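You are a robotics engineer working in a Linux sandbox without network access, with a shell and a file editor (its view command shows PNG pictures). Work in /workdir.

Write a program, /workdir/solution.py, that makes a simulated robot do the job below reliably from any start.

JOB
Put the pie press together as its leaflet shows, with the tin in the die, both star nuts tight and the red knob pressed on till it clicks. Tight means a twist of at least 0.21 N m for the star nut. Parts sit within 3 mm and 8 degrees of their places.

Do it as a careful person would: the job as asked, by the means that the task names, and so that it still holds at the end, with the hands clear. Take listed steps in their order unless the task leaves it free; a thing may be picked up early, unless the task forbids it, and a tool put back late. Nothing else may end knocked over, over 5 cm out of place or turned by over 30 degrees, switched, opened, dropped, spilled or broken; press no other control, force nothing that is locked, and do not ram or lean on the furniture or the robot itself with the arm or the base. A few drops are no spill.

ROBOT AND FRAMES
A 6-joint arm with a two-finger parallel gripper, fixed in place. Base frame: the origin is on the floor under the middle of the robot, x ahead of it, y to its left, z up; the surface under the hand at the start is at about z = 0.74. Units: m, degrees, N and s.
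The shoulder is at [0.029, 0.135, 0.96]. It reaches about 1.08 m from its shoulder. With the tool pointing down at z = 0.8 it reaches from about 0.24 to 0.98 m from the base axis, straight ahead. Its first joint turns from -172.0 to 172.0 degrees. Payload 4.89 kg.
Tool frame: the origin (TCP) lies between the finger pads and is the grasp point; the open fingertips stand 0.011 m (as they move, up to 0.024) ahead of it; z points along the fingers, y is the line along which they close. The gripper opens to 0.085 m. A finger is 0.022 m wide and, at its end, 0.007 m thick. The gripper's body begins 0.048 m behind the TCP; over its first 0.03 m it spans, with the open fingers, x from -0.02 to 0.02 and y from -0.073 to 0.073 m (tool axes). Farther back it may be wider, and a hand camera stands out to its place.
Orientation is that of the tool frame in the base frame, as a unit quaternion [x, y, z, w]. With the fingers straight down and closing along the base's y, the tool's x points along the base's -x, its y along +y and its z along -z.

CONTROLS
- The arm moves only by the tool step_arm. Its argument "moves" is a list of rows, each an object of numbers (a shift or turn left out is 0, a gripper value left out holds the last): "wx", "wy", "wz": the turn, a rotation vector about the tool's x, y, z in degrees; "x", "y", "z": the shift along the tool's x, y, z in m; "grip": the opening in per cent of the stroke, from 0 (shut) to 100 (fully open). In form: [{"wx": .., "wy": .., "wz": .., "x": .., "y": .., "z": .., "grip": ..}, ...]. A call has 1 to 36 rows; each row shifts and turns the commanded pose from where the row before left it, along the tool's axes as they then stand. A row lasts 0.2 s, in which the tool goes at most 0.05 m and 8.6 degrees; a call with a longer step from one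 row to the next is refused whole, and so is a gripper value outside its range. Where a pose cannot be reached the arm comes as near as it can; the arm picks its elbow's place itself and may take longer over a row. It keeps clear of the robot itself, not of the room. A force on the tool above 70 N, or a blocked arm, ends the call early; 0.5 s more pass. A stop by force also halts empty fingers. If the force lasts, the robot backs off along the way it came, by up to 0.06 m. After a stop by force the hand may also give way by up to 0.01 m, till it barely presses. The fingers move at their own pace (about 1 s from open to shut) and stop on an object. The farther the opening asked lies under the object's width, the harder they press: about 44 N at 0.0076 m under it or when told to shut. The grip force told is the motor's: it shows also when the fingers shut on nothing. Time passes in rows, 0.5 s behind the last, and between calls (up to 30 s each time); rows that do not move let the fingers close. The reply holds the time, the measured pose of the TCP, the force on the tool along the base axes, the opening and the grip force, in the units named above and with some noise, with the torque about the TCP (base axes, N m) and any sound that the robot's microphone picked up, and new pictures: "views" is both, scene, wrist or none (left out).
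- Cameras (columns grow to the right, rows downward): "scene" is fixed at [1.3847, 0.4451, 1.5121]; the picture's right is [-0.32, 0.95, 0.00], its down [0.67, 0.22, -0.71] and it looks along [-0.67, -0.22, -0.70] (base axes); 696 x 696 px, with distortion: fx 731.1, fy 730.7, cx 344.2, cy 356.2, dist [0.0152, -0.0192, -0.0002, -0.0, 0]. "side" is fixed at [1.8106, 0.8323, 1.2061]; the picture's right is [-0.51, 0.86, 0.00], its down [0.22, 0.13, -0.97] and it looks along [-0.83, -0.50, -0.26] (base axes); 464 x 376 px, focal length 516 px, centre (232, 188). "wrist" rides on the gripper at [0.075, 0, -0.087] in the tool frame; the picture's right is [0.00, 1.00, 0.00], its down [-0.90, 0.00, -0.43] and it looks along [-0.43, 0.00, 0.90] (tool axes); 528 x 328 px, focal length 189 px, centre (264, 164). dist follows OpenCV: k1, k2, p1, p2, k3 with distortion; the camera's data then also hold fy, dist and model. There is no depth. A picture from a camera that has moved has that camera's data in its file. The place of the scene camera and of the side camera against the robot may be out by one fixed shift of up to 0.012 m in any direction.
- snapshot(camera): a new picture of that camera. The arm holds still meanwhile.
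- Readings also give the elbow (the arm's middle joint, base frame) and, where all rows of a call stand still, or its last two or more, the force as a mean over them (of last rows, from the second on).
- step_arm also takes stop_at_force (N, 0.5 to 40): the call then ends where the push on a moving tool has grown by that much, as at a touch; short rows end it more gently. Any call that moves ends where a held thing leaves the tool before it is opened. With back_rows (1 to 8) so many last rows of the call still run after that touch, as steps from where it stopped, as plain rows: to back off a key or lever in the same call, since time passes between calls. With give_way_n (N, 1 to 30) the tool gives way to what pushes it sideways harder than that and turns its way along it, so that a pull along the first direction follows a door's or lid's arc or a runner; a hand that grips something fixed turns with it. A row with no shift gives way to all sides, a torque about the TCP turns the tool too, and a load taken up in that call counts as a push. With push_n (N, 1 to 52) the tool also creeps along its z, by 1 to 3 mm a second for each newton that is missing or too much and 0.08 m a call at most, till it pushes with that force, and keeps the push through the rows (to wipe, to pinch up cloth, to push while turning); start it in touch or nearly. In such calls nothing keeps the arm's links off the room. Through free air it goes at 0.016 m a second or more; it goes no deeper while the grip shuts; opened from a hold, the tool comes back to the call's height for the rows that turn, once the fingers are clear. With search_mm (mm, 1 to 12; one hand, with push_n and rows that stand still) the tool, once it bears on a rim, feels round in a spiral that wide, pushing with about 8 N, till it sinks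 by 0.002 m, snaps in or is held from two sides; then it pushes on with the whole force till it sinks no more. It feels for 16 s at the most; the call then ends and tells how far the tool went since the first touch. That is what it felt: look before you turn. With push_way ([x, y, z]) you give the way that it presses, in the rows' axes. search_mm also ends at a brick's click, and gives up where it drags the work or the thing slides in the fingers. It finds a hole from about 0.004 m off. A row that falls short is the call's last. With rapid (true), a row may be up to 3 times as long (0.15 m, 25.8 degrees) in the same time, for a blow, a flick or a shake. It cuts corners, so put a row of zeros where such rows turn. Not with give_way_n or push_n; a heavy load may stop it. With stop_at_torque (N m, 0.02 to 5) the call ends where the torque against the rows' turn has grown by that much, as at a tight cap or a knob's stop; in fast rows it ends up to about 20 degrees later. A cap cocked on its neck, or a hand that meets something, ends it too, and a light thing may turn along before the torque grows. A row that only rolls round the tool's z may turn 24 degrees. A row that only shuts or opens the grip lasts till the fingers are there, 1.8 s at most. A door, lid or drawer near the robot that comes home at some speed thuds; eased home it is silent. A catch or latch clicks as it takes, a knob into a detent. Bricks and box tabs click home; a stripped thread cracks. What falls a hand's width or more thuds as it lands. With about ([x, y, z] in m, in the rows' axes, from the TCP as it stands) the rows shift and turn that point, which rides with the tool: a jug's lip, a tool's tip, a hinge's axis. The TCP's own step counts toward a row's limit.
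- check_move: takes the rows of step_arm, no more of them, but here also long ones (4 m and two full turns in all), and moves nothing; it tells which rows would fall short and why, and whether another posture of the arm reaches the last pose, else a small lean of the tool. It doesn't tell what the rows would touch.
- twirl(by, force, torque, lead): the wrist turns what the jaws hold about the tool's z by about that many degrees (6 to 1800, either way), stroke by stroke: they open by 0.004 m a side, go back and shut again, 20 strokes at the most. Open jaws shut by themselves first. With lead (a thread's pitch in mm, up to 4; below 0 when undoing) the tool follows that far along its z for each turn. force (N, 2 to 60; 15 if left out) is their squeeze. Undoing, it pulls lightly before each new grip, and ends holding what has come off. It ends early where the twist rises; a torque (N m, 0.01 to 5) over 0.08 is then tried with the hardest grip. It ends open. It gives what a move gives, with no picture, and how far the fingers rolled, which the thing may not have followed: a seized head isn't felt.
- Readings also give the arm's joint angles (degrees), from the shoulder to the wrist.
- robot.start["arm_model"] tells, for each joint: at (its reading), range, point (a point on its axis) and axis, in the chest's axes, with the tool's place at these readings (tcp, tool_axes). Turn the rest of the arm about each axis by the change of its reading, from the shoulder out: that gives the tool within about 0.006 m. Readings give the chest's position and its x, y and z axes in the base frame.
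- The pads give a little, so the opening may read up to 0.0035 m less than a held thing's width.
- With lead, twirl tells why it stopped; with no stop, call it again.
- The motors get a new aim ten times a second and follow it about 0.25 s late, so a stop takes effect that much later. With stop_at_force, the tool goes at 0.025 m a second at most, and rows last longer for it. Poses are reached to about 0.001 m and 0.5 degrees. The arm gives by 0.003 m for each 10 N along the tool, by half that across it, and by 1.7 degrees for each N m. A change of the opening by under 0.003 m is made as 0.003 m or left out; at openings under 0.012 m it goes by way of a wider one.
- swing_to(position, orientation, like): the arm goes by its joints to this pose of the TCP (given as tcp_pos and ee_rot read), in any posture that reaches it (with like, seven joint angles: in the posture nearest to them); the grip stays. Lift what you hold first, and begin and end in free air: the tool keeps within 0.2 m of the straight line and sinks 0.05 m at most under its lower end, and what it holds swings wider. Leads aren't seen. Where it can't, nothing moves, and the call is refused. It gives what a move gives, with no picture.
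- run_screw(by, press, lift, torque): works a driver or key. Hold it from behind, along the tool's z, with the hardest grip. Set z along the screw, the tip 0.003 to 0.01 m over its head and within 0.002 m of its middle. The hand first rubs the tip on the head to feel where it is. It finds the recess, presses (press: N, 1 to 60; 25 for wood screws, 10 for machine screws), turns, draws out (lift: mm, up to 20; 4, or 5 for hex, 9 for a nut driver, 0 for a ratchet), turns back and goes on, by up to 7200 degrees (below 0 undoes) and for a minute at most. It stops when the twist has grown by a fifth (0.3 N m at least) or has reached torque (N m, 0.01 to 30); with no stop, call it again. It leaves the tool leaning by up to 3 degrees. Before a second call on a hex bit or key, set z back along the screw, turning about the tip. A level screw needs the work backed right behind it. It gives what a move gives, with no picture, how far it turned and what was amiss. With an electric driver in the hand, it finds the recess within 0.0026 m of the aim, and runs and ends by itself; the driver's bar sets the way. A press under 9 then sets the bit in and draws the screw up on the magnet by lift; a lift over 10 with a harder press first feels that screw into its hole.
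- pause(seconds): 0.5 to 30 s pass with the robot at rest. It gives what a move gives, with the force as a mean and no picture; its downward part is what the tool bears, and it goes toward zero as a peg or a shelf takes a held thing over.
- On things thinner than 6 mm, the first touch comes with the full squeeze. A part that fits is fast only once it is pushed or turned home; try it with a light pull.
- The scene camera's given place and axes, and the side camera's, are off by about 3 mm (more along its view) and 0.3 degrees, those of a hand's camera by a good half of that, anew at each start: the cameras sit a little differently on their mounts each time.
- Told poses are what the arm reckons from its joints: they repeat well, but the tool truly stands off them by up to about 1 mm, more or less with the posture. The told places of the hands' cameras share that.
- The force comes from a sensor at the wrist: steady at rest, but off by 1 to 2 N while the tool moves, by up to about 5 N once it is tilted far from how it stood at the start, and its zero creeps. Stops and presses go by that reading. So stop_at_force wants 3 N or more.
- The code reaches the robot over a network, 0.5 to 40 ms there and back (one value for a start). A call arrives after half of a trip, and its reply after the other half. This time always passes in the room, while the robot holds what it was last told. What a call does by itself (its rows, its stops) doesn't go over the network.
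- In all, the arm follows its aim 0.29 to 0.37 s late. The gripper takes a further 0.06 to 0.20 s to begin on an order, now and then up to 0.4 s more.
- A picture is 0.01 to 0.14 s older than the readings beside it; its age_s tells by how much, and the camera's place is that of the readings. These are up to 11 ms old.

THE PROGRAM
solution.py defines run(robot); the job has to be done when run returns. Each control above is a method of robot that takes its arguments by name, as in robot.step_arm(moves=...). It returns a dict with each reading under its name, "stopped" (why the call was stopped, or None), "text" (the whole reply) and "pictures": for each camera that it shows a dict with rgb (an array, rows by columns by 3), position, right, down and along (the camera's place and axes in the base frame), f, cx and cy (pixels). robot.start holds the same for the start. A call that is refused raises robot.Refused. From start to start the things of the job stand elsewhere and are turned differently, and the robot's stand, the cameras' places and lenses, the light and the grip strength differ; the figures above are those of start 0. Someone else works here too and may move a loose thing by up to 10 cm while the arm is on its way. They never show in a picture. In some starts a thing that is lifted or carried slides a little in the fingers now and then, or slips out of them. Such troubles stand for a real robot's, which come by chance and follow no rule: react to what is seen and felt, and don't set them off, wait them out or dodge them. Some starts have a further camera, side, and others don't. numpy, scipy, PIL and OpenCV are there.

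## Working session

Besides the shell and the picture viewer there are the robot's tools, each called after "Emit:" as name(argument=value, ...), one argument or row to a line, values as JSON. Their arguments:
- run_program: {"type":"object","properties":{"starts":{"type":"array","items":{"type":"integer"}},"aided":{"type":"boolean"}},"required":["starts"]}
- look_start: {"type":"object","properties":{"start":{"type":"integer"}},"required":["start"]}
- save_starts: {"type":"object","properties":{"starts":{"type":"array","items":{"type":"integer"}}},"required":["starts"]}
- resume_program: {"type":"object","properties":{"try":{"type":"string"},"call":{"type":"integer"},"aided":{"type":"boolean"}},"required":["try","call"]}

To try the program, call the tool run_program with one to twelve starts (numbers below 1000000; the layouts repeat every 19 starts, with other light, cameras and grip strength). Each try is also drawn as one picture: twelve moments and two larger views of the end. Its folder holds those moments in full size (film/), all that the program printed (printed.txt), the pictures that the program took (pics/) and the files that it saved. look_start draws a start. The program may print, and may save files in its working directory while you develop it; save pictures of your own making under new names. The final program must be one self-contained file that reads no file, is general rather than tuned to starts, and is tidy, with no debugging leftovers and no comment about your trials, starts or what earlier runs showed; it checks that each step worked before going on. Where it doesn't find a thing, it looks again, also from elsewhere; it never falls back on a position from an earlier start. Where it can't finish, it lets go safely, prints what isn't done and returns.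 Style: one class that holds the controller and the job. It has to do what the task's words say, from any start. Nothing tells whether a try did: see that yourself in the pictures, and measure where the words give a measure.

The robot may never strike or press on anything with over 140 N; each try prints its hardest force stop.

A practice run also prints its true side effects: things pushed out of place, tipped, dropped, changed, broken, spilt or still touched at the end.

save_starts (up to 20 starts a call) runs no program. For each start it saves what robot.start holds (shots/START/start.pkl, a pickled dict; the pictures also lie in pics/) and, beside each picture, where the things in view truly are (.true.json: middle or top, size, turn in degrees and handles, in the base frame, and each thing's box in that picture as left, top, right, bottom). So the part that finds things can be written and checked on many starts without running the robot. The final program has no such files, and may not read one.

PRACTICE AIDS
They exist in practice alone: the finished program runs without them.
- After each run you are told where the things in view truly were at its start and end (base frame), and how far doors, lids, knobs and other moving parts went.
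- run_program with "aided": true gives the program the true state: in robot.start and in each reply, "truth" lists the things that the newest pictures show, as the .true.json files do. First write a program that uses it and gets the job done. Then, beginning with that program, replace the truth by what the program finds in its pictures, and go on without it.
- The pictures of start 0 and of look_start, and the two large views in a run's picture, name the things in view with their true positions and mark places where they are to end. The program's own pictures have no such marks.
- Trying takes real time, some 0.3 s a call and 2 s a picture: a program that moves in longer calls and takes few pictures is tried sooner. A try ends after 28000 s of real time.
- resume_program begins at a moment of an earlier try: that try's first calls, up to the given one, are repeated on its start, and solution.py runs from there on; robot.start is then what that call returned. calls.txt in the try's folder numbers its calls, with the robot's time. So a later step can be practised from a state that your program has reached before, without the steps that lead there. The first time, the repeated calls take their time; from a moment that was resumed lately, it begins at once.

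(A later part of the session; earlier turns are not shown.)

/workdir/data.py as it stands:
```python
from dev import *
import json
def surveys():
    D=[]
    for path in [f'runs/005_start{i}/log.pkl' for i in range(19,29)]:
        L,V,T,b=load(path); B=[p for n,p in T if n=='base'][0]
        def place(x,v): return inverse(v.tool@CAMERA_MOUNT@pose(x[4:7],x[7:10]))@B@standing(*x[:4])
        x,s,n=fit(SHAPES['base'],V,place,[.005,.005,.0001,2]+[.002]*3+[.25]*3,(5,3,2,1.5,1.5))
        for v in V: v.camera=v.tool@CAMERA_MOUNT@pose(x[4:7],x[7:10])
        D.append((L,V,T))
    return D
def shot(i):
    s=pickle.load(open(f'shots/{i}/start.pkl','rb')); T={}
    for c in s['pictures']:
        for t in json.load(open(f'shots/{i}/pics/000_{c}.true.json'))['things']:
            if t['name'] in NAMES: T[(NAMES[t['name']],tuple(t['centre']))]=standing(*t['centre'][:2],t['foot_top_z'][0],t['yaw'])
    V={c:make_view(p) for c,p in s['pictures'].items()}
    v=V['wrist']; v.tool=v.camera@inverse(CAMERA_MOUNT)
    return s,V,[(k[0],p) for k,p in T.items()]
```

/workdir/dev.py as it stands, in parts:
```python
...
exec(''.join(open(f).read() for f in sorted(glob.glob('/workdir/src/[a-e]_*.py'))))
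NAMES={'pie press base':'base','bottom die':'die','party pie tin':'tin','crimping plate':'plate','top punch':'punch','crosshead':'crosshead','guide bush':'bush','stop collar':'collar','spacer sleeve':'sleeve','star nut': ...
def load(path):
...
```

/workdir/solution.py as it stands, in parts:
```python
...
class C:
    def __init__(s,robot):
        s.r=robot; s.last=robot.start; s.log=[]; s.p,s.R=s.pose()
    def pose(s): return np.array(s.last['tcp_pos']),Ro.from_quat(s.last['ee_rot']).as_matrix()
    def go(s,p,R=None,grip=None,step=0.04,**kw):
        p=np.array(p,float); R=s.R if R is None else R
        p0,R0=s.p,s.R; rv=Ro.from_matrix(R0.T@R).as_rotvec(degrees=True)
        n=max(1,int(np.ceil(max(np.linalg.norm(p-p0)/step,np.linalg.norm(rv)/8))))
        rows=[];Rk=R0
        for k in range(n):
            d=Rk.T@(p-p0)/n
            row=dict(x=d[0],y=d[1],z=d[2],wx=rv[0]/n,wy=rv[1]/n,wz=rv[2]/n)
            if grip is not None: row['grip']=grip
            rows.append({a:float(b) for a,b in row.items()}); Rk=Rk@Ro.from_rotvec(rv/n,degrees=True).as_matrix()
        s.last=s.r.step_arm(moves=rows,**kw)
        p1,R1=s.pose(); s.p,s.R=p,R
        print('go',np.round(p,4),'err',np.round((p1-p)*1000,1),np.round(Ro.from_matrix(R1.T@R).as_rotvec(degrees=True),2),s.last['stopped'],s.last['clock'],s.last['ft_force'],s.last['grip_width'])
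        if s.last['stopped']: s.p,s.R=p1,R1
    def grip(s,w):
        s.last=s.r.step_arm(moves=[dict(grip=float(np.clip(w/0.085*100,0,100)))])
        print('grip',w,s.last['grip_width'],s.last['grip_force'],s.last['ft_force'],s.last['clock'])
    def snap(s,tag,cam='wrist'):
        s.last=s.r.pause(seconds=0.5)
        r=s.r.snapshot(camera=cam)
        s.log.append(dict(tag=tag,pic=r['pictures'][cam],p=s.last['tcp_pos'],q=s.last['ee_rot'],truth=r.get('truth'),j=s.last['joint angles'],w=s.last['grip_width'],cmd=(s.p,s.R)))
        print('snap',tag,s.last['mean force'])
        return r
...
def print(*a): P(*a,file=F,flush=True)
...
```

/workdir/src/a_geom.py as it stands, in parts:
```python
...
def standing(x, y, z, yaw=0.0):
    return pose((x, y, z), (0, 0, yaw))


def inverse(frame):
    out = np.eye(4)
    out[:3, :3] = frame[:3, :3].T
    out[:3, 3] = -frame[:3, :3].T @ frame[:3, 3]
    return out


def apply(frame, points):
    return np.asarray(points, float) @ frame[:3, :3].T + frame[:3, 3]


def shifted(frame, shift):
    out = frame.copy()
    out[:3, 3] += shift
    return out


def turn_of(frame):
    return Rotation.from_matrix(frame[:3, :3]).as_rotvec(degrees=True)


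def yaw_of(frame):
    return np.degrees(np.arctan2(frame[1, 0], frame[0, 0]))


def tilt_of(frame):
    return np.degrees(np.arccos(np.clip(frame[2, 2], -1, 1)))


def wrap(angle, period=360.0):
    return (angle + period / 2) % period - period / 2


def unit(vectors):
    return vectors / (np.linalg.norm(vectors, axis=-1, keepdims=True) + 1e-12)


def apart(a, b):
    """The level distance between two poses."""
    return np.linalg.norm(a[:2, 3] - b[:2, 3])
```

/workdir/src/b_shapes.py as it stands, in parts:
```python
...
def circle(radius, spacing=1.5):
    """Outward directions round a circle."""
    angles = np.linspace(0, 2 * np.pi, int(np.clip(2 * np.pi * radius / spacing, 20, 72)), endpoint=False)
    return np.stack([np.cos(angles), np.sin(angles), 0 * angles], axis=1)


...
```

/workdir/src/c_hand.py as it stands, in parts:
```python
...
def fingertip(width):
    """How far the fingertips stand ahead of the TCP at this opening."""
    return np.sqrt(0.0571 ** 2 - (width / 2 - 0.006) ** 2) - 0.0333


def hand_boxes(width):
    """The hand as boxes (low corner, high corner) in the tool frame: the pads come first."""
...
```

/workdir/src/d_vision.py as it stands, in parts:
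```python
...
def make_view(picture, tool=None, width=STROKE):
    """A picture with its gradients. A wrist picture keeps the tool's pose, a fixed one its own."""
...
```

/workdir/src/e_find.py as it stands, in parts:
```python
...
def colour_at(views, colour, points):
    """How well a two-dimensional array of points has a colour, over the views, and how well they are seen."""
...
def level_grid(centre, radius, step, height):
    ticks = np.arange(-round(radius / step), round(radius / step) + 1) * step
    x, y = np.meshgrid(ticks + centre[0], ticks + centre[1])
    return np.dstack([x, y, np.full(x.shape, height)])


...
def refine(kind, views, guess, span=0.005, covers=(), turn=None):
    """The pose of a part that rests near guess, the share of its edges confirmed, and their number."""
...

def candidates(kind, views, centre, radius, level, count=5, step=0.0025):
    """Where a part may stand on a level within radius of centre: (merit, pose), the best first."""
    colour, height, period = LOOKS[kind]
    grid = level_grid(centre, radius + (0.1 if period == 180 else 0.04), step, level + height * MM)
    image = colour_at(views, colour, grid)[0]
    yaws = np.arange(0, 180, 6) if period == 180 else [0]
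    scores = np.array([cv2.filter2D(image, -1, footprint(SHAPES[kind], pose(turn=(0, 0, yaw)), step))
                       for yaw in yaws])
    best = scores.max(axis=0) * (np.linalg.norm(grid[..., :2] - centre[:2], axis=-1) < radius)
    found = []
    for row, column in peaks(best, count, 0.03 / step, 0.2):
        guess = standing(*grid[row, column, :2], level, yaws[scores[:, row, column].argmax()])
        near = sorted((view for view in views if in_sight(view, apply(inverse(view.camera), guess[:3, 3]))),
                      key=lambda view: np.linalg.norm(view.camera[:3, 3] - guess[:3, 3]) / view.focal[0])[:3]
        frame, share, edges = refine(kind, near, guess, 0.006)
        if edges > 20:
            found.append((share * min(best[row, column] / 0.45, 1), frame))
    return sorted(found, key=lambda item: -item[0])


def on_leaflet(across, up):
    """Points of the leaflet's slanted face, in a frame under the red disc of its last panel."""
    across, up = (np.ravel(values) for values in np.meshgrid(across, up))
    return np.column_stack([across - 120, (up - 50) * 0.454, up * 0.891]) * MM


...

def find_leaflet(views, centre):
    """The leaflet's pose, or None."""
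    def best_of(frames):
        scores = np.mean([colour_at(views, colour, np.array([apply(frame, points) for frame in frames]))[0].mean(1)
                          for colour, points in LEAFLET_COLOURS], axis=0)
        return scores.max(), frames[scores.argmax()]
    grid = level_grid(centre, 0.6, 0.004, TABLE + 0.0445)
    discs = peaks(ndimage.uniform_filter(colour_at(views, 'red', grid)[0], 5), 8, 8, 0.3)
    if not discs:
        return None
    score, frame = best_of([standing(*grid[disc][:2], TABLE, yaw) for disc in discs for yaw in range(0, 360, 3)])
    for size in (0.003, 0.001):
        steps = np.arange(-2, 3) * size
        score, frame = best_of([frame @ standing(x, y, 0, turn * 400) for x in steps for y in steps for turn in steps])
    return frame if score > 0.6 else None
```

```bash
cd /workdir
cat > src/f_room.py <<'E'
# ---------------------------------------------------------------------------- reach and clearance

SHOULDER = np.array([0.06, 0.0, 0.96])
UPPER_ARM, FOREARM, SIDESTEP, WRIST, HAND = 0.425, 0.392, 0.134, 0.1, 0.242
ARM_RADIUS = 0.048
HAND_EXTRAS = np.array([[(56, -22, -125), (102, 22, -78)], [(-56, -36, -160), (102, 36, -110)],
                        [(-56, -36, -160), (40, 36, -78)]]) * MM


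def down(position, yaw, lean=0.0):
    """A tool pose with the fingers down. At yaw 0 they close along y, and a lean points them ahead."""
    return standing(*position, yaw) @ pose(turn=(0, 180 - lean, 0))


def heading(tool):
    return np.degrees(np.arctan2(-tool[0, 1], tool[1, 1]))


def bearing(point):
    """The angle of the arm's first joint with its wrist over this point."""
    x, y = point[:2] - SHOULDER[:2]
    return np.degrees(np.arctan2(y, x) - np.arcsin(min(SIDESTEP / np.hypot(x, y), 1)))


def posture(tool):
    """The arm with its tool at this pose: its spare reach, its wrist's roll and the axes of its links."""
    wrist = tool[:3, 3] - HAND * tool[:3, 2]
    angle = bearing(wrist)
    left = pose(turn=(0, 0, angle))[:3, 1]
    bend = wrist + WRIST * unit(np.cross(left, tool[:3, 2]))
    line = bend - SIDESTEP * left - SHOULDER
    length = np.linalg.norm(line)
    along = (length ** 2 + UPPER_ARM ** 2 - FOREARM ** 2) / (2 * length)
    elbow = SHOULDER + unit(line) * along + np.cross(unit(line), left) * np.sqrt(max(UPPER_ARM ** 2 - along ** 2, 0))
    links = [(tool[:3, 3] - 0.15 * tool[:3, 2], wrist), (wrist, bend), (bend, SHOULDER + line - 0.01 * left),
             (SHOULDER + line, elbow)]
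    return Record(spare=UPPER_ARM + FOREARM - length, bearing=angle, roll=wrap(heading(tool) - angle), links=links)


def within_reach(tool):
    """The pose, drawn in toward the robot as far as is needed to reach it."""
    inward = unit((SHOULDER - tool[:3, 3]) * (1, 1, 0))
    for _ in range(60):
        if posture(tool).spare > 0.008:
            break
        tool = shifted(tool, 0.005 * inward)
    return tool


def between(start, goal, step, turn=8.0):
    """Poses from start to goal, at most step and turn apart, that keep the wrist's roll within its range."""
    a, b = posture(start), posture(goal)
    swing = wrap(b.bearing - a.bearing) + b.roll - a.roll
    rest = turn_of(inverse(start) @ pose(turn=(0, 0, -swing)) @ goal)
    shift = goal[:3, 3] - start[:3, 3]
    count = int(max(np.linalg.norm(shift) / step, (abs(swing) + np.linalg.norm(rest)) / turn)) + 1
    poses = []
    for share in np.arange(1, count + 1) / count:
        poses.append(pose(turn=(0, 0, swing * share)) @ start @ pose(turn=rest * share))
        poses[-1][:3, 3] = start[:3, 3] + shift * share
    return poses


def clearance(tool, width, points, load=None):
    """How far the hand, the arm and what is held (a box in the tool frame) stay from the points."""
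    boxes = np.concatenate([hand_boxes(width), HAND_EXTRAS] + ([] if load is None else [[load]]))
    local = apply(inverse(tool), points)
    local = local[np.all((local > boxes.min(axis=(0, 1)) - 0.03) & (local < boxes.max(axis=(0, 1)) + 0.03), axis=1)]
    outside = np.maximum(np.maximum(boxes[:, None, 0] - local, local - boxes[:, None, 1]), 0)
    gap = np.sqrt((outside ** 2).sum(axis=-1).min(initial=0.03 ** 2))
    high = points[points[:, 2] > tool[2, 3] + 0.04]
    for a, b in posture(tool).links if len(high) else ():
        share = np.clip((high - a) @ (b - a) / ((b - a) @ (b - a)), 0, 1)
        gap = min(gap, np.linalg.norm(high - a - share[:, None] * (b - a), axis=1).min() - ARM_RADIUS)
    return gap


def skin(model):
    """Points spread over a shape's outside."""
    points = [model.edges[::2, :3]]
    for x, (r0, z0), (r1, z1) in (wall for solid in model.solids for wall in solid.walls):
        for share in np.arange(6, z1 - z0, 6) / (z1 - z0):
            points.append((circle(1)[::2] * (r0 + share * (r1 - r0)) + (x, 0, z0 + share * (z1 - z0))) * MM)
    return np.vstack(points)


SKINS = {kind: skin(model) for kind, model in SHAPES.items()}
LEAFLET_FACE = on_leaflet(np.linspace(-210, 210, 36), np.linspace(4, 301, 26))
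LEAFLET_ENDS = on_leaflet((-210, 210), np.linspace(4, 301, 26))
LEAFLET_SKIN = np.vstack([LEAFLET_FACE] + [LEAFLET_ENDS + np.outer(0.17 - 0.22 * LEAFLET_ENDS[:, 2] - LEAFLET_ENDS[:, 1],
                                                                   (0, share, 0)) for share in np.arange(1, 9) / 8])


def table_map(views, centre, things):
    """Points where the table is bare, and points on the likely top of whatever else is there.

    things are point sets that are known already, and are left out of the second.
    """
    step = 0.01
    grid = level_grid(centre, 0.55, step, TABLE)
    looks = [colour_at([view], 'wood', grid) for view in views]
    wood = np.max([share * (weight > 1e-3) for share, weight in looks], axis=0) > 0.6
    known = np.zeros(wood.shape, np.uint8)
    for points in things:
        cells = np.round((points[:, :2] - grid[0, 0, :2]) / step).astype(np.int32)
        cv2.fillConvexPoly(known, cv2.convexHull(cells), 1)
    inland = ndimage.distance_transform_edt(~wood & (cv2.dilate(known, None, iterations=2) == 0)) * step
    tops = grid + UP * np.minimum(2 * inland, 0.26)[..., None]
    return grid[ndimage.binary_erosion(wood | (known > 0), iterations=5)], tops[(inland > 0.015) & (inland < 0.16)]


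E
sed -i "s/\[a-e\]_/[a-f]_/" dev.py
cat > src/g_job.py <<'E'
# ---------------------------------------------------------------------------- the job

# In mm: the width across the fingers, how far their tips reach below the part's top, the height of the part's
# underside above the table where it enters the press and where it is seated. Last, the dislike of a leaning grip.
PARTS = {kind: Record(width=width * MM, depth=depth * MM, mouth=mouth * MM, seat=seat * MM, upright=upright)
         for kind, width, depth, mouth, seat, upright in [
             ('die', 60, 15, 25, 19.5, 1), ('tin', 50, 5, 55.5, 34.5, 1), ('plate', 58, 6.5, 140, 55.5, 2),
             ('punch', 12, 50, 63.5, 35.5, 2), ('sleeve', 23, 20, 140, 63.5, 1), ('crosshead', 32, 13, 159, 106.5, 2),
             ('bush', 29, 8.5, 159, 110.5, 1), ('nut', 27.5, 10, 140, 122.5, 4), ('collar', 25, 10, 159, 132.5, 1),
             ('knob', 39.5, 20, 159, 146.5, 3)]}
# The leaflet's steps: a part and its place along the line of the posts.
STEPS = [('die', 0), ('tin', 0), ('plate', 0), ('punch', 0), ('sleeve', POST), ('sleeve', -POST), ('crosshead', 0),
         ('bush', 0), ('nut', POST), ('nut', -POST), ('collar', 0), ('knob', 0)]
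HIGH = TABLE + 0.31
PLAY = 0.016


class PiePress:
    """Drives the robot through the leaflet's steps."""

    def __init__(self, robot):
        self.robot = robot
        self.mount = CAMERA_MOUNT
        self.base = self.leaflet = self.held = None
        self.loose, self.fitted = [], []
        self.bare, self.unknown = np.zeros((0, 3)), np.zeros((0, 3))
        self.read(robot.start)

    # ------------------------------------------------------------------------ moving and looking

    def read(self, reply):
        self.reading = reply
        self.tool = pose(reply['tcp_pos'], Rotation.from_quat(reply['ee_rot']).as_rotvec(degrees=True))
        self.width = reply['grip_width']
        return reply

    def follow(self, poses, opening=None, **options):
        """Runs through the poses from where the tool is. Returns whether it got through without a stop."""
        rows, last = [], self.tool
        for goal in poses:
            step, last = inverse(last) @ goal, goal
            rows.append(dict(zip(('x', 'y', 'z', 'wx', 'wy', 'wz'), map(float, (*step[:3, 3], *turn_of(step))))))
        if opening is not None:
            rows[0]['grip'] = float(np.clip(opening / STROKE * 100, 0, 100))
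        for first in range(0, len(rows), 36):
            if self.read(self.robot.step_arm(moves=rows[first:first + 36], **options))['stopped']:
                return False
        return True

    def move(self, goal, step=0.03, **options):
        return self.follow(between(self.tool, goal, step), **options)

    def rise(self, height, step=0.01, **options):
        return self.move(shifted(self.tool, UP * height), step, **options)

    def grip(self, opening):
        self.read(self.robot.step_arm(moves=[dict(grip=float(np.clip(opening / STROKE * 100, 0, 100)))]))

    def feel(self):
        """The force and the torque on the tool at rest."""
        self.read(self.robot.pause(seconds=0.5))
        return np.array(self.reading['mean force']), np.array(self.reading['moment'])

    def look(self):
        self.read(self.robot.step_arm(moves=[{}], views='wrist'))
        view = make_view(self.reading['pictures']['wrist'], width=self.width)
        view.tool = view.camera @ inverse(CAMERA_MOUNT)
        view.tool[:3, 3] = self.tool[:3, 3]
        view.camera = view.tool @ self.mount
        return view

    def standing_things(self, without=None):
        """The kinds and poses of the press and of the parts that are not in the hand."""
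        things = [('base', self.base)] if self.base is not None else []
        things += [(part.kind, self.base @ part.pose) for part in self.fitted]
        return things + [(part.kind, part.pose) for part in self.loose if part is not without]

    def obstacles(self, without=None):
        """Point sets on all that the hand has to keep clear of."""
        points = [apply(frame, SKINS[kind]) for kind, frame in self.standing_things(without)]
        return points + ([apply(self.leaflet, LEAFLET_SKIN)] if self.leaflet is not None else [])

    def travel(self, goal, opening=None):
        """Goes up, across and down to a pose, no higher than it takes to clear everything."""
        points = np.vstack(self.obstacles() + [np.zeros((1, 3))])
        width, load, hang = max(self.width, opening or 0), None, 0.025
        if self.held:
            outline = apply(self.held.hold, SKINS[self.held.kind])
            load, hang = (outline.min(axis=0), outline.max(axis=0)), max(outline[:, 2].max(), hang)
        height = max(self.tool[2, 3], goal[2, 3], TABLE + hang + 0.04)
        while True:
            up, over = (within_reach(shifted(end, UP * (height - end[2, 3]))) for end in (self.tool, goal))
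            if height > HIGH + hang or all(clearance(way, width, points, load) > 0.018
                                           for way in [up] + between(up, over, 0.02)):
                break
            height += 0.02
        poses = between(self.tool, up, 0.025) + [up] + between(up, over, 0.035) + [over] + between(over, goal, 0.025)
        if not self.follow(poses, opening):
            return False
        return self.move(goal)

    # ------------------------------------------------------------------------ finding the work

    def find_base(self, views, centre, radius):
        found = candidates('base', views, centre, radius, TABLE, 5, 0.005)
        return found[0][1] if found and found[0][0] > 0.4 else None

    def look_from_above(self, point):
        """Three high views along the way from the robot to a point."""
        views = []
        for along in (-0.2, 0, 0.2):
            spot = point + along * unit((point - SHOULDER) * (1, 1, 0))
            self.travel(within_reach(down((*spot[:2], HIGH), bearing(spot))), STROKE)
            views.append(self.look())
        return views

    def survey(self):
        """Finds the press and the leaflet, calibrates the wrist camera on the press, and finds the parts."""
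        scene = make_view(self.robot.start['pictures']['scene'])
        guess = self.find_base([scene], np.array([0.3, 0.0]), 0.95)
        ahead = bearing(self.tool[:3, 3])
        spots = [guess[:3, 3]] if guess is not None else []
        spots += [SHOULDER + pose(turn=(0, 0, ahead + turn))[:3, 0] * 0.62 for turn in (10, -25, 45, -60, 80)]
        for spot in spots:
            views = self.look_from_above(spot)
            self.base = self.find_base(views, spot, 0.35)
            if self.base is not None:
                break
        else:
            raise RuntimeError('the press was not found')
        centre = self.base[:3, 3]
        self.leaflet = find_leaflet(views, centre)
        points = np.vstack(self.obstacles())
        close = []
        for turn, lean in ((0, 25), (70, 0), (140, 0), (0, -22), (-70, 0), (-140, 0)):
            tool = within_reach(down(centre + UP * 0.175, bearing(centre) + turn, lean))
            while clearance(tool, STROKE, points) < 0.018:
                tool = within_reach(shifted(tool, UP * 0.02))
            self.travel(tool)
            close.append(self.look())
        views += close
        self.calibrate(views)
        self.take_stock(views)
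        self.bare, self.unknown = table_map(views, centre, self.obstacles())

    def calibrate(self, views):
        """Fits the place of the press and the seat of the wrist camera together."""
        def place(x, view):
            return inverse(view.tool @ CAMERA_MOUNT @ pose(x[4:7], x[7:])) @ self.base @ standing(*x[:4])
        x, share, _ = fit(SHAPES['base'], views, place, [0.005, 0.005, 0.0003, 2] + [0.003] * 3 + [0.25] * 3,
                          (5, 3, 2, 1.5, 1.5))
        if share < 0.5:
            raise RuntimeError('the press could not be measured')
        self.base, self.mount = self.base @ standing(*x[:4]), CAMERA_MOUNT @ pose(x[4:7], x[7:])
        for view in views:
            view.camera = view.tool @ self.mount

    def take_stock(self, views):
        """Adds to the loose parts those that are wanted and show in the views, the clearest first."""
        wanted = [kind for kind, _ in STEPS]
        for part in self.loose + self.fitted:
            wanted.remove(part.kind)
        found = [(merit, kind, frame) for kind in set(wanted) for merit, frame in candidates(
            kind, views, self.base[:3, 3], 0.55, self.base[2, 3] + (0.012 if kind == 'plate' else 0))]
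        for merit, kind, frame in sorted(found, key=lambda item: -item[0]):
            if merit > 0.4 and kind in wanted and not any(
                    overlap(kind, frame, *other) for other in self.standing_things()):
                self.loose.append(Record(kind=kind, pose=frame))
                wanted.remove(kind)

    # ------------------------------------------------------------------------ planning

    def cost(self, tool, width, points, heights):
        """How unwelcome a pose and the straight way up from it are; infinite where they can't be had."""
        arm = posture(tool)
        spare = min(arm.spare, posture(shifted(tool, UP * 0.06)).spare)
        if spare < 0.008 or abs(arm.roll) > 165:
            return np.inf
        gap = min(clearance(within_reach(shifted(tool, UP * height)), width, points) for height in heights)
        if gap < 0.001:
            return np.inf
        return (40 * max(1 - gap / 0.016, 0) ** 2 + 6 * max(1 - spare / 0.025, 0) + abs(arm.roll) / 90
                + 4 * (1 - max(clearance(tool, width, self.unknown), 0) / 0.03))

    def plan_release(self, kind, hold, seat):
        """The cost of the best way to set a held part on its seat, and the part's pose for it."""
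        points = np.vstack(self.obstacles(self.held))
        frames = [seat @ pose(turn=(0, 0, yaw)) for yaw in range(0, 360, 180 if LOOKS[kind][2] == 180 else 15)]
        costs = [self.cost(frame @ inverse(hold), PARTS[kind].width + 0.01, points, (0, 0.02, 0.05))
                 for frame in frames]
        return min(costs), frames[int(np.argmin(costs))]

    def plan_grasp(self, part, seat):
        """The best hold on a part: its pose in the tool frame."""
        facts, top = PARTS[part.kind], SHAPES[part.kind].height
        points = np.vstack(self.obstacles(part))
        best, chosen = np.inf, None
        for lean in (0, 5, -5, 10, -10, 15, -15, 20, 25, 30, 35, 40):
            depth = min(facts.depth, top - 0.0015 - 0.011 * np.sin(np.radians(abs(lean))))
            tip = pose((0, 0, -fingertip(facts.width)))
            cost = facts.upright * (abs(lean) / 3 + 2 * (lean != 0))
            if cost < best:
                cost += self.plan_release(part.kind, inverse(down(UP * (top - depth), 0, lean) @ tip), seat)[0]
            for yaw in range(0, 360, LOOKS[part.kind][2] or 15) if cost < best else ():
                tool = down(UP * (top - depth), yaw, lean) @ tip
                total = cost + self.cost(part.pose @ tool, facts.width + PLAY, points, (0, 0.02, 0.06))
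                if total < best:
                    best, chosen = total, inverse(tool)
        if chosen is None:
            raise RuntimeError(f'the {part.kind} is out of reach')
        return chosen

    # ------------------------------------------------------------------------ picking

    def covers(self, without=None):
        return [(SHAPES[kind], frame) for kind, frame in self.standing_things(without)
                if apart(frame, self.tool) < 0.2]

    def confirm(self, part, view):
        frame, share, count = refine(part.kind, [view], part.pose, 0.004, self.covers(part))
        if share > 0.45 and count > 15:
            part.pose = frame
            return True
        return False

    def pick(self, part, seat):
        facts = PARTS[part.kind]
        hold = self.plan_grasp(part, seat)
        self.travel(shifted(part.pose @ inverse(hold), UP * 0.06), facts.width + PLAY)
        if not self.confirm(part, self.look()):
            return False
        goal = part.pose @ inverse(hold)
        self.move(shifted(goal, UP * 0.06))
        if not self.move(goal, 0.004, stop_at_force=5):
            self.rise(0.06)
            return False
        self.move(goal)
        if not self.confirm(part, self.look()):
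            self.rise(0.06)
            return False
        self.grip(facts.width - 0.006)
        self.confirm(part, view := self.look())
        part.hold = inverse(view.tool) @ part.pose
        self.loose.remove(part)
        self.held = part
        self.in_hand(view)
        self.rise(0.06)
        self.in_hand(self.look())
        return True

    def in_hand(self, view):
        part = self.held

        def place(x, _):
            return inverse(self.mount) @ pose(x[:3], (0, x[3], x[4])) @ part.hold
        return fit(SHAPES[part.kind], [view], place, (0.003, 0.0005, 0.003, 4, 1), (4, 2.5, 1.5, 1.5))

    # ------------------------------------------------------------------------ fitting

    def refit_base(self, view):
        covers = [(SHAPES[part.kind], self.base @ part.pose) for part in self.fitted]
        if self.held:
            covers.append((SHAPES[self.held.kind], view.tool @ self.held.hold))
        frame, share, count = refine('base', [view], self.base, 0.003, covers, 1.5)
        if share > 0.45:
            self.base = frame
        return share

    def insert(self, part, place):
        facts = PARTS[part.kind]
        frame = inverse(self.base) @ self.plan_release(part.kind, part.hold, self.base @ place)[1]
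        lift = facts.mouth - facts.seat
        self.travel(shifted(self.base @ frame @ inverse(part.hold), UP * (lift + 0.02)))
        view = self.look()
        self.in_hand(view)
        self.refit_base(view)
        goal = self.base @ frame @ inverse(part.hold)
        self.move(shifted(goal, UP * (lift + 0.004)), 0.004)
        self.move(shifted(goal, UP * (lift + 0.004)), 0.004)
        self.look()
        zero = self.feel()
        end = goal[2, 3] + (facts.depth + 0.001 if part.kind == 'tin' else -0.004)
        self.rise(end - self.tool[2, 3], 0.0015, stop_at_force=5)
        self.feel()
        self.look()
        if part.kind == 'nut':
            for _ in range(5):
                self.read(self.robot.twirl(by=1800, force=15, torque=0.35, lead=1.25))
                self.look()
                if 'twist' in self.reading['text'] or self.tool[2, 3] < goal[2, 3] + 0.001:
                    break
        if part.kind == 'knob':
            self.grip(0)
            self.rise(-0.025, 0.0008, stop_at_force=40)
            self.feel()
        self.grip(facts.width + 0.01)
        self.held = None
        self.fitted.append(Record(kind=part.kind, pose=frame))
        self.look()
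        self.rise(0.05)
        self.look()

    def run(self):
        self.survey()
        for kind, x in STEPS:
            place = standing(x * MM, 0, PARTS[kind].seat)
            part = next(part for part in self.loose if part.kind == kind)
            if not self.pick(part, self.base @ place):
                return
            self.insert(part, place)
        self.rise(0.1)


def overlap(kind, frame, other_kind, other_frame):
    """Whether two things would stand in each other."""
    a, b = (cv2.convexHull(apply(f, SKINS[k])[:, :2].astype(np.float32) / MM)
            for k, f in ((kind, frame), (other_kind, other_frame)))
    return cv2.intersectConvexConvex(a, b)[0] > 40


def run(robot):
    PiePress(robot).run()
E
cat > tracer.py <<'E'


# ---- development tracer
import pickle, time, traceback
_LOG = open('log.txt', 'w'); _DEPTH = [0]; _VIEWS = []; _TRUTH = {}
_NAMES={'pie press base':'base','bottom die':'die','party pie tin':'tin','crimping plate':'plate','top punch':'punch','crosshead':'crosshead','guide bush':'bush','stop collar':'collar','spacer sleeve':'sleeve','star nut':'nut','palm knob':'knob'}
def _s(v):
    if isinstance(v, np.ndarray):
        if v.shape == (4, 4):
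            if v[2, 2] < -0.3: return '<%.1f %.1f %.1f h%.1f l%.1f>' % (*(v[:3, 3] * 1000), heading(v), 180 - tilt_of(v))
            return '<%.1f %.1f %.1f y%.1f t%.1f>' % (*(v[:3, 3] * 1000), yaw_of(v), tilt_of(v))
        return str([float('%.4g' % x) for x in np.round(v.ravel(), 5)]) if v.size < 12 else '[..]'
    if isinstance(v, (float, np.floating)): return '%.4g' % v
    if isinstance(v, Record): return getattr(v, 'kind', 'V%d' % v.n if hasattr(v, 'n') else 'rec')
    if isinstance(v, (list, tuple)): return '(' + ' '.join(map(_s, v)) + ')' if len(v) < 7 else '(%d)' % len(v)
    if isinstance(v, dict): return '{}'
    return str(v)[:40]
def _w(t): _LOG.write(' ' * _DEPTH[0] + t + '\n'); _LOG.flush()
class _Robot:
    def __init__(s, r): s.r = r; s.start = r.start; s.Refused = r.Refused; s.n = 0; s.truth = r.start.get('truth')
    def __getattr__(s, name):
        def call(**k):
            o = getattr(s.r, name)(**k); s.n += 1
            if o.get('truth'): s.truth = o['truth']
            if 'tcp_pos' in o and not k.get('views'):
                T = pose(o['tcp_pos'], Rotation.from_quat(o['ee_rot']).as_rotvec(degrees=True))
                std = ('clock', 'tcp_pos', 'ee_rot', 'ft_force', 'moment', 'grip_', 'joint angles', 'elbow', 'chest', 'mean force', 'truth')
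                extra = ' | '.join(l for l in o['text'].split('\n') if l and not l.startswith(std))
                extra = extra.replace('the force on the tool changed by as much as was asked', 'FORCE')
                _w('#%d t%.0f %s%s %s F%s M%s w%.1f g%.0f %s' % (s.n, o['clock'], name[:5], {a: (len(b) if a == 'moves' else _s(b)) for a, b in k.items() if a != 'seconds'} or '', _s(T), o.get('mean force', o['ft_force']), o['moment'], o['grip_width'] * 1000, o['grip_force'], extra[:400]))
            return o
        return call
def _trace(name, f):
    def g(self, *a, **k):
        loud = name not in _QUIET
        if loud: _w('%s %s' % (name, ' '.join(map(_s, a))))
        _DEPTH[0] += loud
        try: r = f(self, *a, **k)
        finally: _DEPTH[0] -= loud
        if name == 'look':
            r.n = len(_VIEWS); p = self.reading['pictures']['wrist']
            _VIEWS.append(dict(jpg=cv2.imencode('.png', p['rgb'])[1], pic={a: b for a, b in p.items() if a != 'rgb'}, tool=r.tool, mount=self.mount, width=self.width, base=self.base, call=self.robot.n, truth=self.reading.get('truth'),
                               held=self.held and (self.held.kind, self.held.hold.copy()), things=self.standing_things()))
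            near = [(_NAMES[t['name']], t['centre'], t.get('foot_top_z', [0])[0], t.get('yaw'), t.get('tilt')) for t in self.reading.get('truth') or [] if t['name'] in _NAMES and self.held and _NAMES[t['name']] == self.held.kind and np.hypot(*(np.array(t['centre'][:2]) - r.tool[:2, 3])) < .04]
            _w('V%d #%d %s %s' % (r.n, self.robot.n, _s(r.tool), (_s(r.tool @ self.held.hold) + str(near)) if self.held else ''))
        elif loud and r is not None: _w('= %s' % _s(r))
        return r
    return g
_QUIET = {'__init__', 'read', 'follow', 'move', 'rise', 'grip', 'feel', 'look', 'standing_things', 'obstacles', 'cost', 'plan_release', 'covers', 'press_covers', 'run'}
for _n, _f in list(vars(PiePress).items()):
    if callable(_f) and not isinstance(_f, staticmethod): setattr(PiePress, _n, _trace(_n, _f))
def _show(name):
    f = globals()[name]
    def g(*a, **k):
        inner = _SH[0]; _SH[0] = True
        try: r = f(*a, **k)
        finally: _SH[0] = inner
        if not inner: _w('%s %s -> %s' % (name, a[0] if isinstance(a[0], str) else '', _s(r)))
        return r
    globals()[name] = g
_SH = [False]
for _n in ('candidates', 'refine', 'find_leaflet', 'fit'): _show(_n)
def run(robot):
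    job = PiePress(_Robot(robot)); t = time.time()
    try: job.run()
    except Exception: _w(traceback.format_exc()); print(traceback.format_exc()[-600:])
    _w('END real %.0f s' % (time.time() - t))
    pickle.dump(_VIEWS, open('views.pkl', 'wb'))
E
cat > build.sh <<'E'
#!/bin/bash
cd /workdir; cat src/[a-z]_*.py > solution.py
[ "$1" = final ] || cat tracer.py >> solution.py
python3 -m py_compile solution.py
E
chmod +x build.sh; ./build.sh
cat > t8.py <<'E'
from data import *
import time
exec(open('src/g_job.py').read())
import sys
lay={}
for i in range(19):
    s,V,T=shot(i); lay[i]=[s,T]
for i in range(19,29): lay[i-19][1]=load(f'runs/005_start{i}/log.pkl')[2]
for i,(s,T) in lay.items():
    job=PiePress(Record(start=s)); job.base=[p for n,p in T if n=='base'][0]
    lf=[p for n,p in T if n=='leaflet']
    if lf: job.leaflet=lf[0]@standing(.12,-.0965+.0227,0)
    job.loose=[]
    for n,p in T:
        if n in PARTS and not any(q.kind==n and apart(q.pose,p)<.01 for q in job.loose): job.loose.append(Record(kind=n,pose=p))
    out=[]; t=time.time()
    for kind,x in STEPS:
        c=[p for p in job.loose if p.kind==kind]
        if not c: out.append(kind+'?'); continue
        part=c[0]; place=standing(x*MM,0,PARTS[kind].seat)
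        try:
            hold=job.plan_grasp(part,job.base@place); tool=part.pose@inverse(hold)
            gap=clearance(tool,PARTS[kind].width+PLAY,np.vstack(job.obstacles(part)))
            job.loose=[p for p in job.loose if p is not part]
            c,fr=job.plan_release(kind,hold,job.base@place)
            g2=clearance(fr@inverse(hold),PARTS[kind].width+.01,np.vstack(job.obstacles()))
            l=180-tilt_of(tool)
            if l>1 or gap<.012 or i==1: out.append('%s l%.0f r%.0f g%.0f/%.0f'%(kind,l,posture(tool).roll,gap*1000,g2*1000))
        except RuntimeError as e: out.append(kind+' FAIL'); job.loose=[p for p in job.loose if p is not part]
        job.fitted.append(Record(kind=kind,pose=place))
    print(i,'' if lf else 'NOLEAF','%.0fs'%(time.time()-t),'; '.join(out))
E
python3 t8.py
```

```text
0  4s tin FAIL; plate l5 r-22 g26/7; sleeve l40 r38 g17/9
1  4s die l0 r-4 g30/11; tin FAIL; plate l0 r-3 g30/6; punch l0 r3 g30/30; sleeve l0 r-1 g30/5; sleeve l0 r-5 g30/5; crosshead l0 r-22 g24/7; bush l0 r-6 g30/6; nut l0 r23 g30/8; nut l0 r-62 g17/8; collar l0 r32 g16/4; knob l0 r-59 g17/21
2  4s tin FAIL
3  4s tin FAIL; sleeve l40 r-67 g23/9
4  4s tin FAIL
5  4s die l5 r-1 g17/11; tin FAIL
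6  4s tin FAIL; bush l5 r-28 g15/5; knob l5 r-34 g19/21
7  4s die l10 r29 g27/9; tin FAIL; sleeve l30 r4 g15/5
8  5s die l10 r-34 g15/9; tin FAIL; collar l10 r2 g26/5
9  4s tin FAIL
10 NOLEAF 3s tin FAIL; nut l15 r27 g10/6
11  4s tin FAIL
12 NOLEAF 3s tin FAIL
13  4s tin FAIL
14 NOLEAF 3s die l5 r-3 g30/11; tin FAIL
15  5s tin FAIL; nut l0 r-112 g11/8; collar l10 r22 g16/5
16  4s tin FAIL
17  5s die l10 r8 g30/9; tin FAIL
18  4s tin FAIL; crosshead l0 r-18 g2/7
```

```bash
cd /workdir && python3 - <<'E'
import re
s=open('src/f_room.py').read()
s=s.replace("ARM_RADIUS = 0.048","ARM_RADIUS = 0.041").replace("line - 0.01 * left","line - 0.013 * left")
open('src/f_room.py','w').write(s)
s=open('src/g_job.py').read()
s=s.replace("PLAY = 0.016","PLAY = 0.012")
s=s.replace("""        costs = [self.cost(frame @ inverse(hold), PARTS[kind].width + 0.01, points, (0, 0.02, 0.05))
                 for frame in frames]""","""        above = UP * (0.013 if kind == 'tin' else 0)
        costs = [self.cost(shifted(frame, above) @ inverse(hold), PARTS[kind].width + 0.01, points, (0, 0.02, 0.05))
                 for frame in frames]""")
old=s[s.index("        best, chosen = np.inf, None"):s.index("        if chosen is None:")]
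new='''        period = LOOKS[part.kind][2]
        best, chosen = np.inf, None
        for lean in (0, 5, -5, 10, -10, 15, -15, 20, 25, 30, 35, 40):
            depth = min(facts.depth, top - 0.0015 - 0.011 * np.sin(np.radians(abs(lean))))
            for aside in (0, 0.009, -0.009, 0.018, -0.018) if period == 180 else (0,):
                tool = down((aside, 0, top - depth), 0, lean) @ pose((0, 0, -fingertip(facts.width)))
                cost = facts.upright * (abs(lean) / 3 + 2 * (lean != 0)) + abs(aside) * 500
                if cost < best:
                    cost += self.plan_release(part.kind, inverse(tool), seat)[0]
                for yaw in range(0, 360, period or 15) if cost < best else ():
                    turned = pose(turn=(0, 0, yaw)) @ tool
                    total = cost + self.cost(part.pose @ turned, facts.width + PLAY, points, (0, 0.02, 0.06))
                    if total < best:
                        best, chosen = total, inverse(turned)
'''
s=s.replace(old,new)
open('src/g_job.py','w').write(s)
E
sed -i 's/if l>1 or gap<.012 or i==1/if l>1 or gap<.012/' t8.py; python3 t8.py; ./build.sh
```

```text
0  4s tin l15 r11 g30/0; plate l5 r-22 g26/7; sleeve l40 r38 g17/9
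1  4s 
2  4s 
3  4s sleeve l40 r-67 g30/9
4  4s 
5  4s die l5 r-1 g19/11
6  4s bush l0 r94 g11/6; knob l5 r-18 g19/21
7  4s die l10 r29 g27/9; sleeve l35 r-13 g12/7
8  5s die l10 r-34 g20/9; collar l10 r2 g26/5
9  4s 
10 NOLEAF 4s tin l10 r12 g30/0; nut l15 r27 g10/6
11  4s 
12 NOLEAF 3s 
13  4s plate l0 r-20 g12/6
14 NOLEAF 3s die l5 r-3 g30/11
15  5s nut l0 r-112 g11/8; collar l10 r22 g17/5
16  4s 
17  5s die l10 r8 g30/9
18  5s tin l10 r-55 g16/0; crosshead l0 r-19 g10/7
```

Emit:
run_program(
  starts=[1],
  aided=true,
)

```text
start 1: the program ran to its end; ended at 236 s after 136 calls; force stops 0; side effects: none; picture: runs/007_start1/film.png
truly, at the start (base frame, m): pie press base middle [0.669, 0.185, 0.81], turned -177.0 degrees; bottom die middle [0.645, 0.053, 0.758], turned 78.0 degrees; party pie tin middle [0.848, 0.04, 0.751], turned 79.0 degrees; crimping plate middle [0.802, 0.312, 0.756], turned -170.0 degrees; top punch middle [0.457, 0.044, 0.802], turned -55.0 degrees; crosshead middle [0.581, 0.341, 0.748], turned 179.0 degrees; guide bush middle [0.712, 0.393, 0.751], turned 150.0 degrees; stop collar middle [0.561, 0.092, 0.746], turned 132.0 degrees; spacer sleeve middle [0.806, 0.107, 0.761], turned -48.0 degrees; spacer sleeve middle [0.871, 0.135, 0.761], turned -65.0 degrees; star nut middle [0.437, 0.376, 0.748], turned -127.0 degrees; star nut middle [0.512, 0.23, 0.748], turned 70.0 degrees; palm knob middle [0.634, 0.283, 0.757], turned 105.0 degrees; plate rest middle [0.802, 0.312, 0.746], turned -170.0 degrees; pie press leaflet middle [0.713, -0.124, 0.873], turned 178.0 degrees
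truly, at the end (base frame, m): pie press base middle [0.669, 0.185, 0.81], turned -177.0 degrees; bottom die middle [0.668, 0.186, 0.777], turned 142.0 degrees; party pie tin middle [0.668, 0.186, 0.784], turned 81.0 degrees; crimping plate middle [0.669, 0.185, 0.799], turned -177.0 degrees; top punch middle [0.668, 0.186, 0.837], turned -52.0 degrees; crosshead middle [0.581, 0.341, 0.748], turned 179.0 degrees; guide bush middle [0.712, 0.393, 0.751], turned 150.0 degrees; stop collar middle [0.561, 0.092, 0.746], turned 132.0 degrees; spacer sleeve middle [0.741, 0.068, 0.761], turned -52.0 degrees; spacer sleeve middle [0.871, 0.135, 0.761], turned -65.0 degrees; star nut middle [0.437, 0.376, 0.748], turned -127.0 degrees; star nut middle [0.512, 0.23, 0.748], turned 70.0 degrees; palm knob middle [0.634, 0.283, 0.757], turned 105.0 degrees; plate rest middle [0.802, 0.312, 0.746], turned -170.0 degrees; pie press leaflet middle [0.713, -0.124, 0.873], turned 178.0 degrees; white pastry box lid flap middle [1.012, 0.235, 0.741], turned to 0.0 degrees (shut 90.0, open 0.0)
truly, parts that move: white pastry box lid flap turns from 90 (shut) to 0 (open) degrees: 0 at the start, 0 to 0 on the way, 0 at the end; white pastry box lid turns from 90 (shut) to 0 (open) degrees: 0 at the start, 0 to 0 on the way, 0 at the end; white pastry box right lid wing turns from 90 (shut) to 0 (open) degrees: 0 at the start, 0 to 0 on the way, 0 at the end
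```

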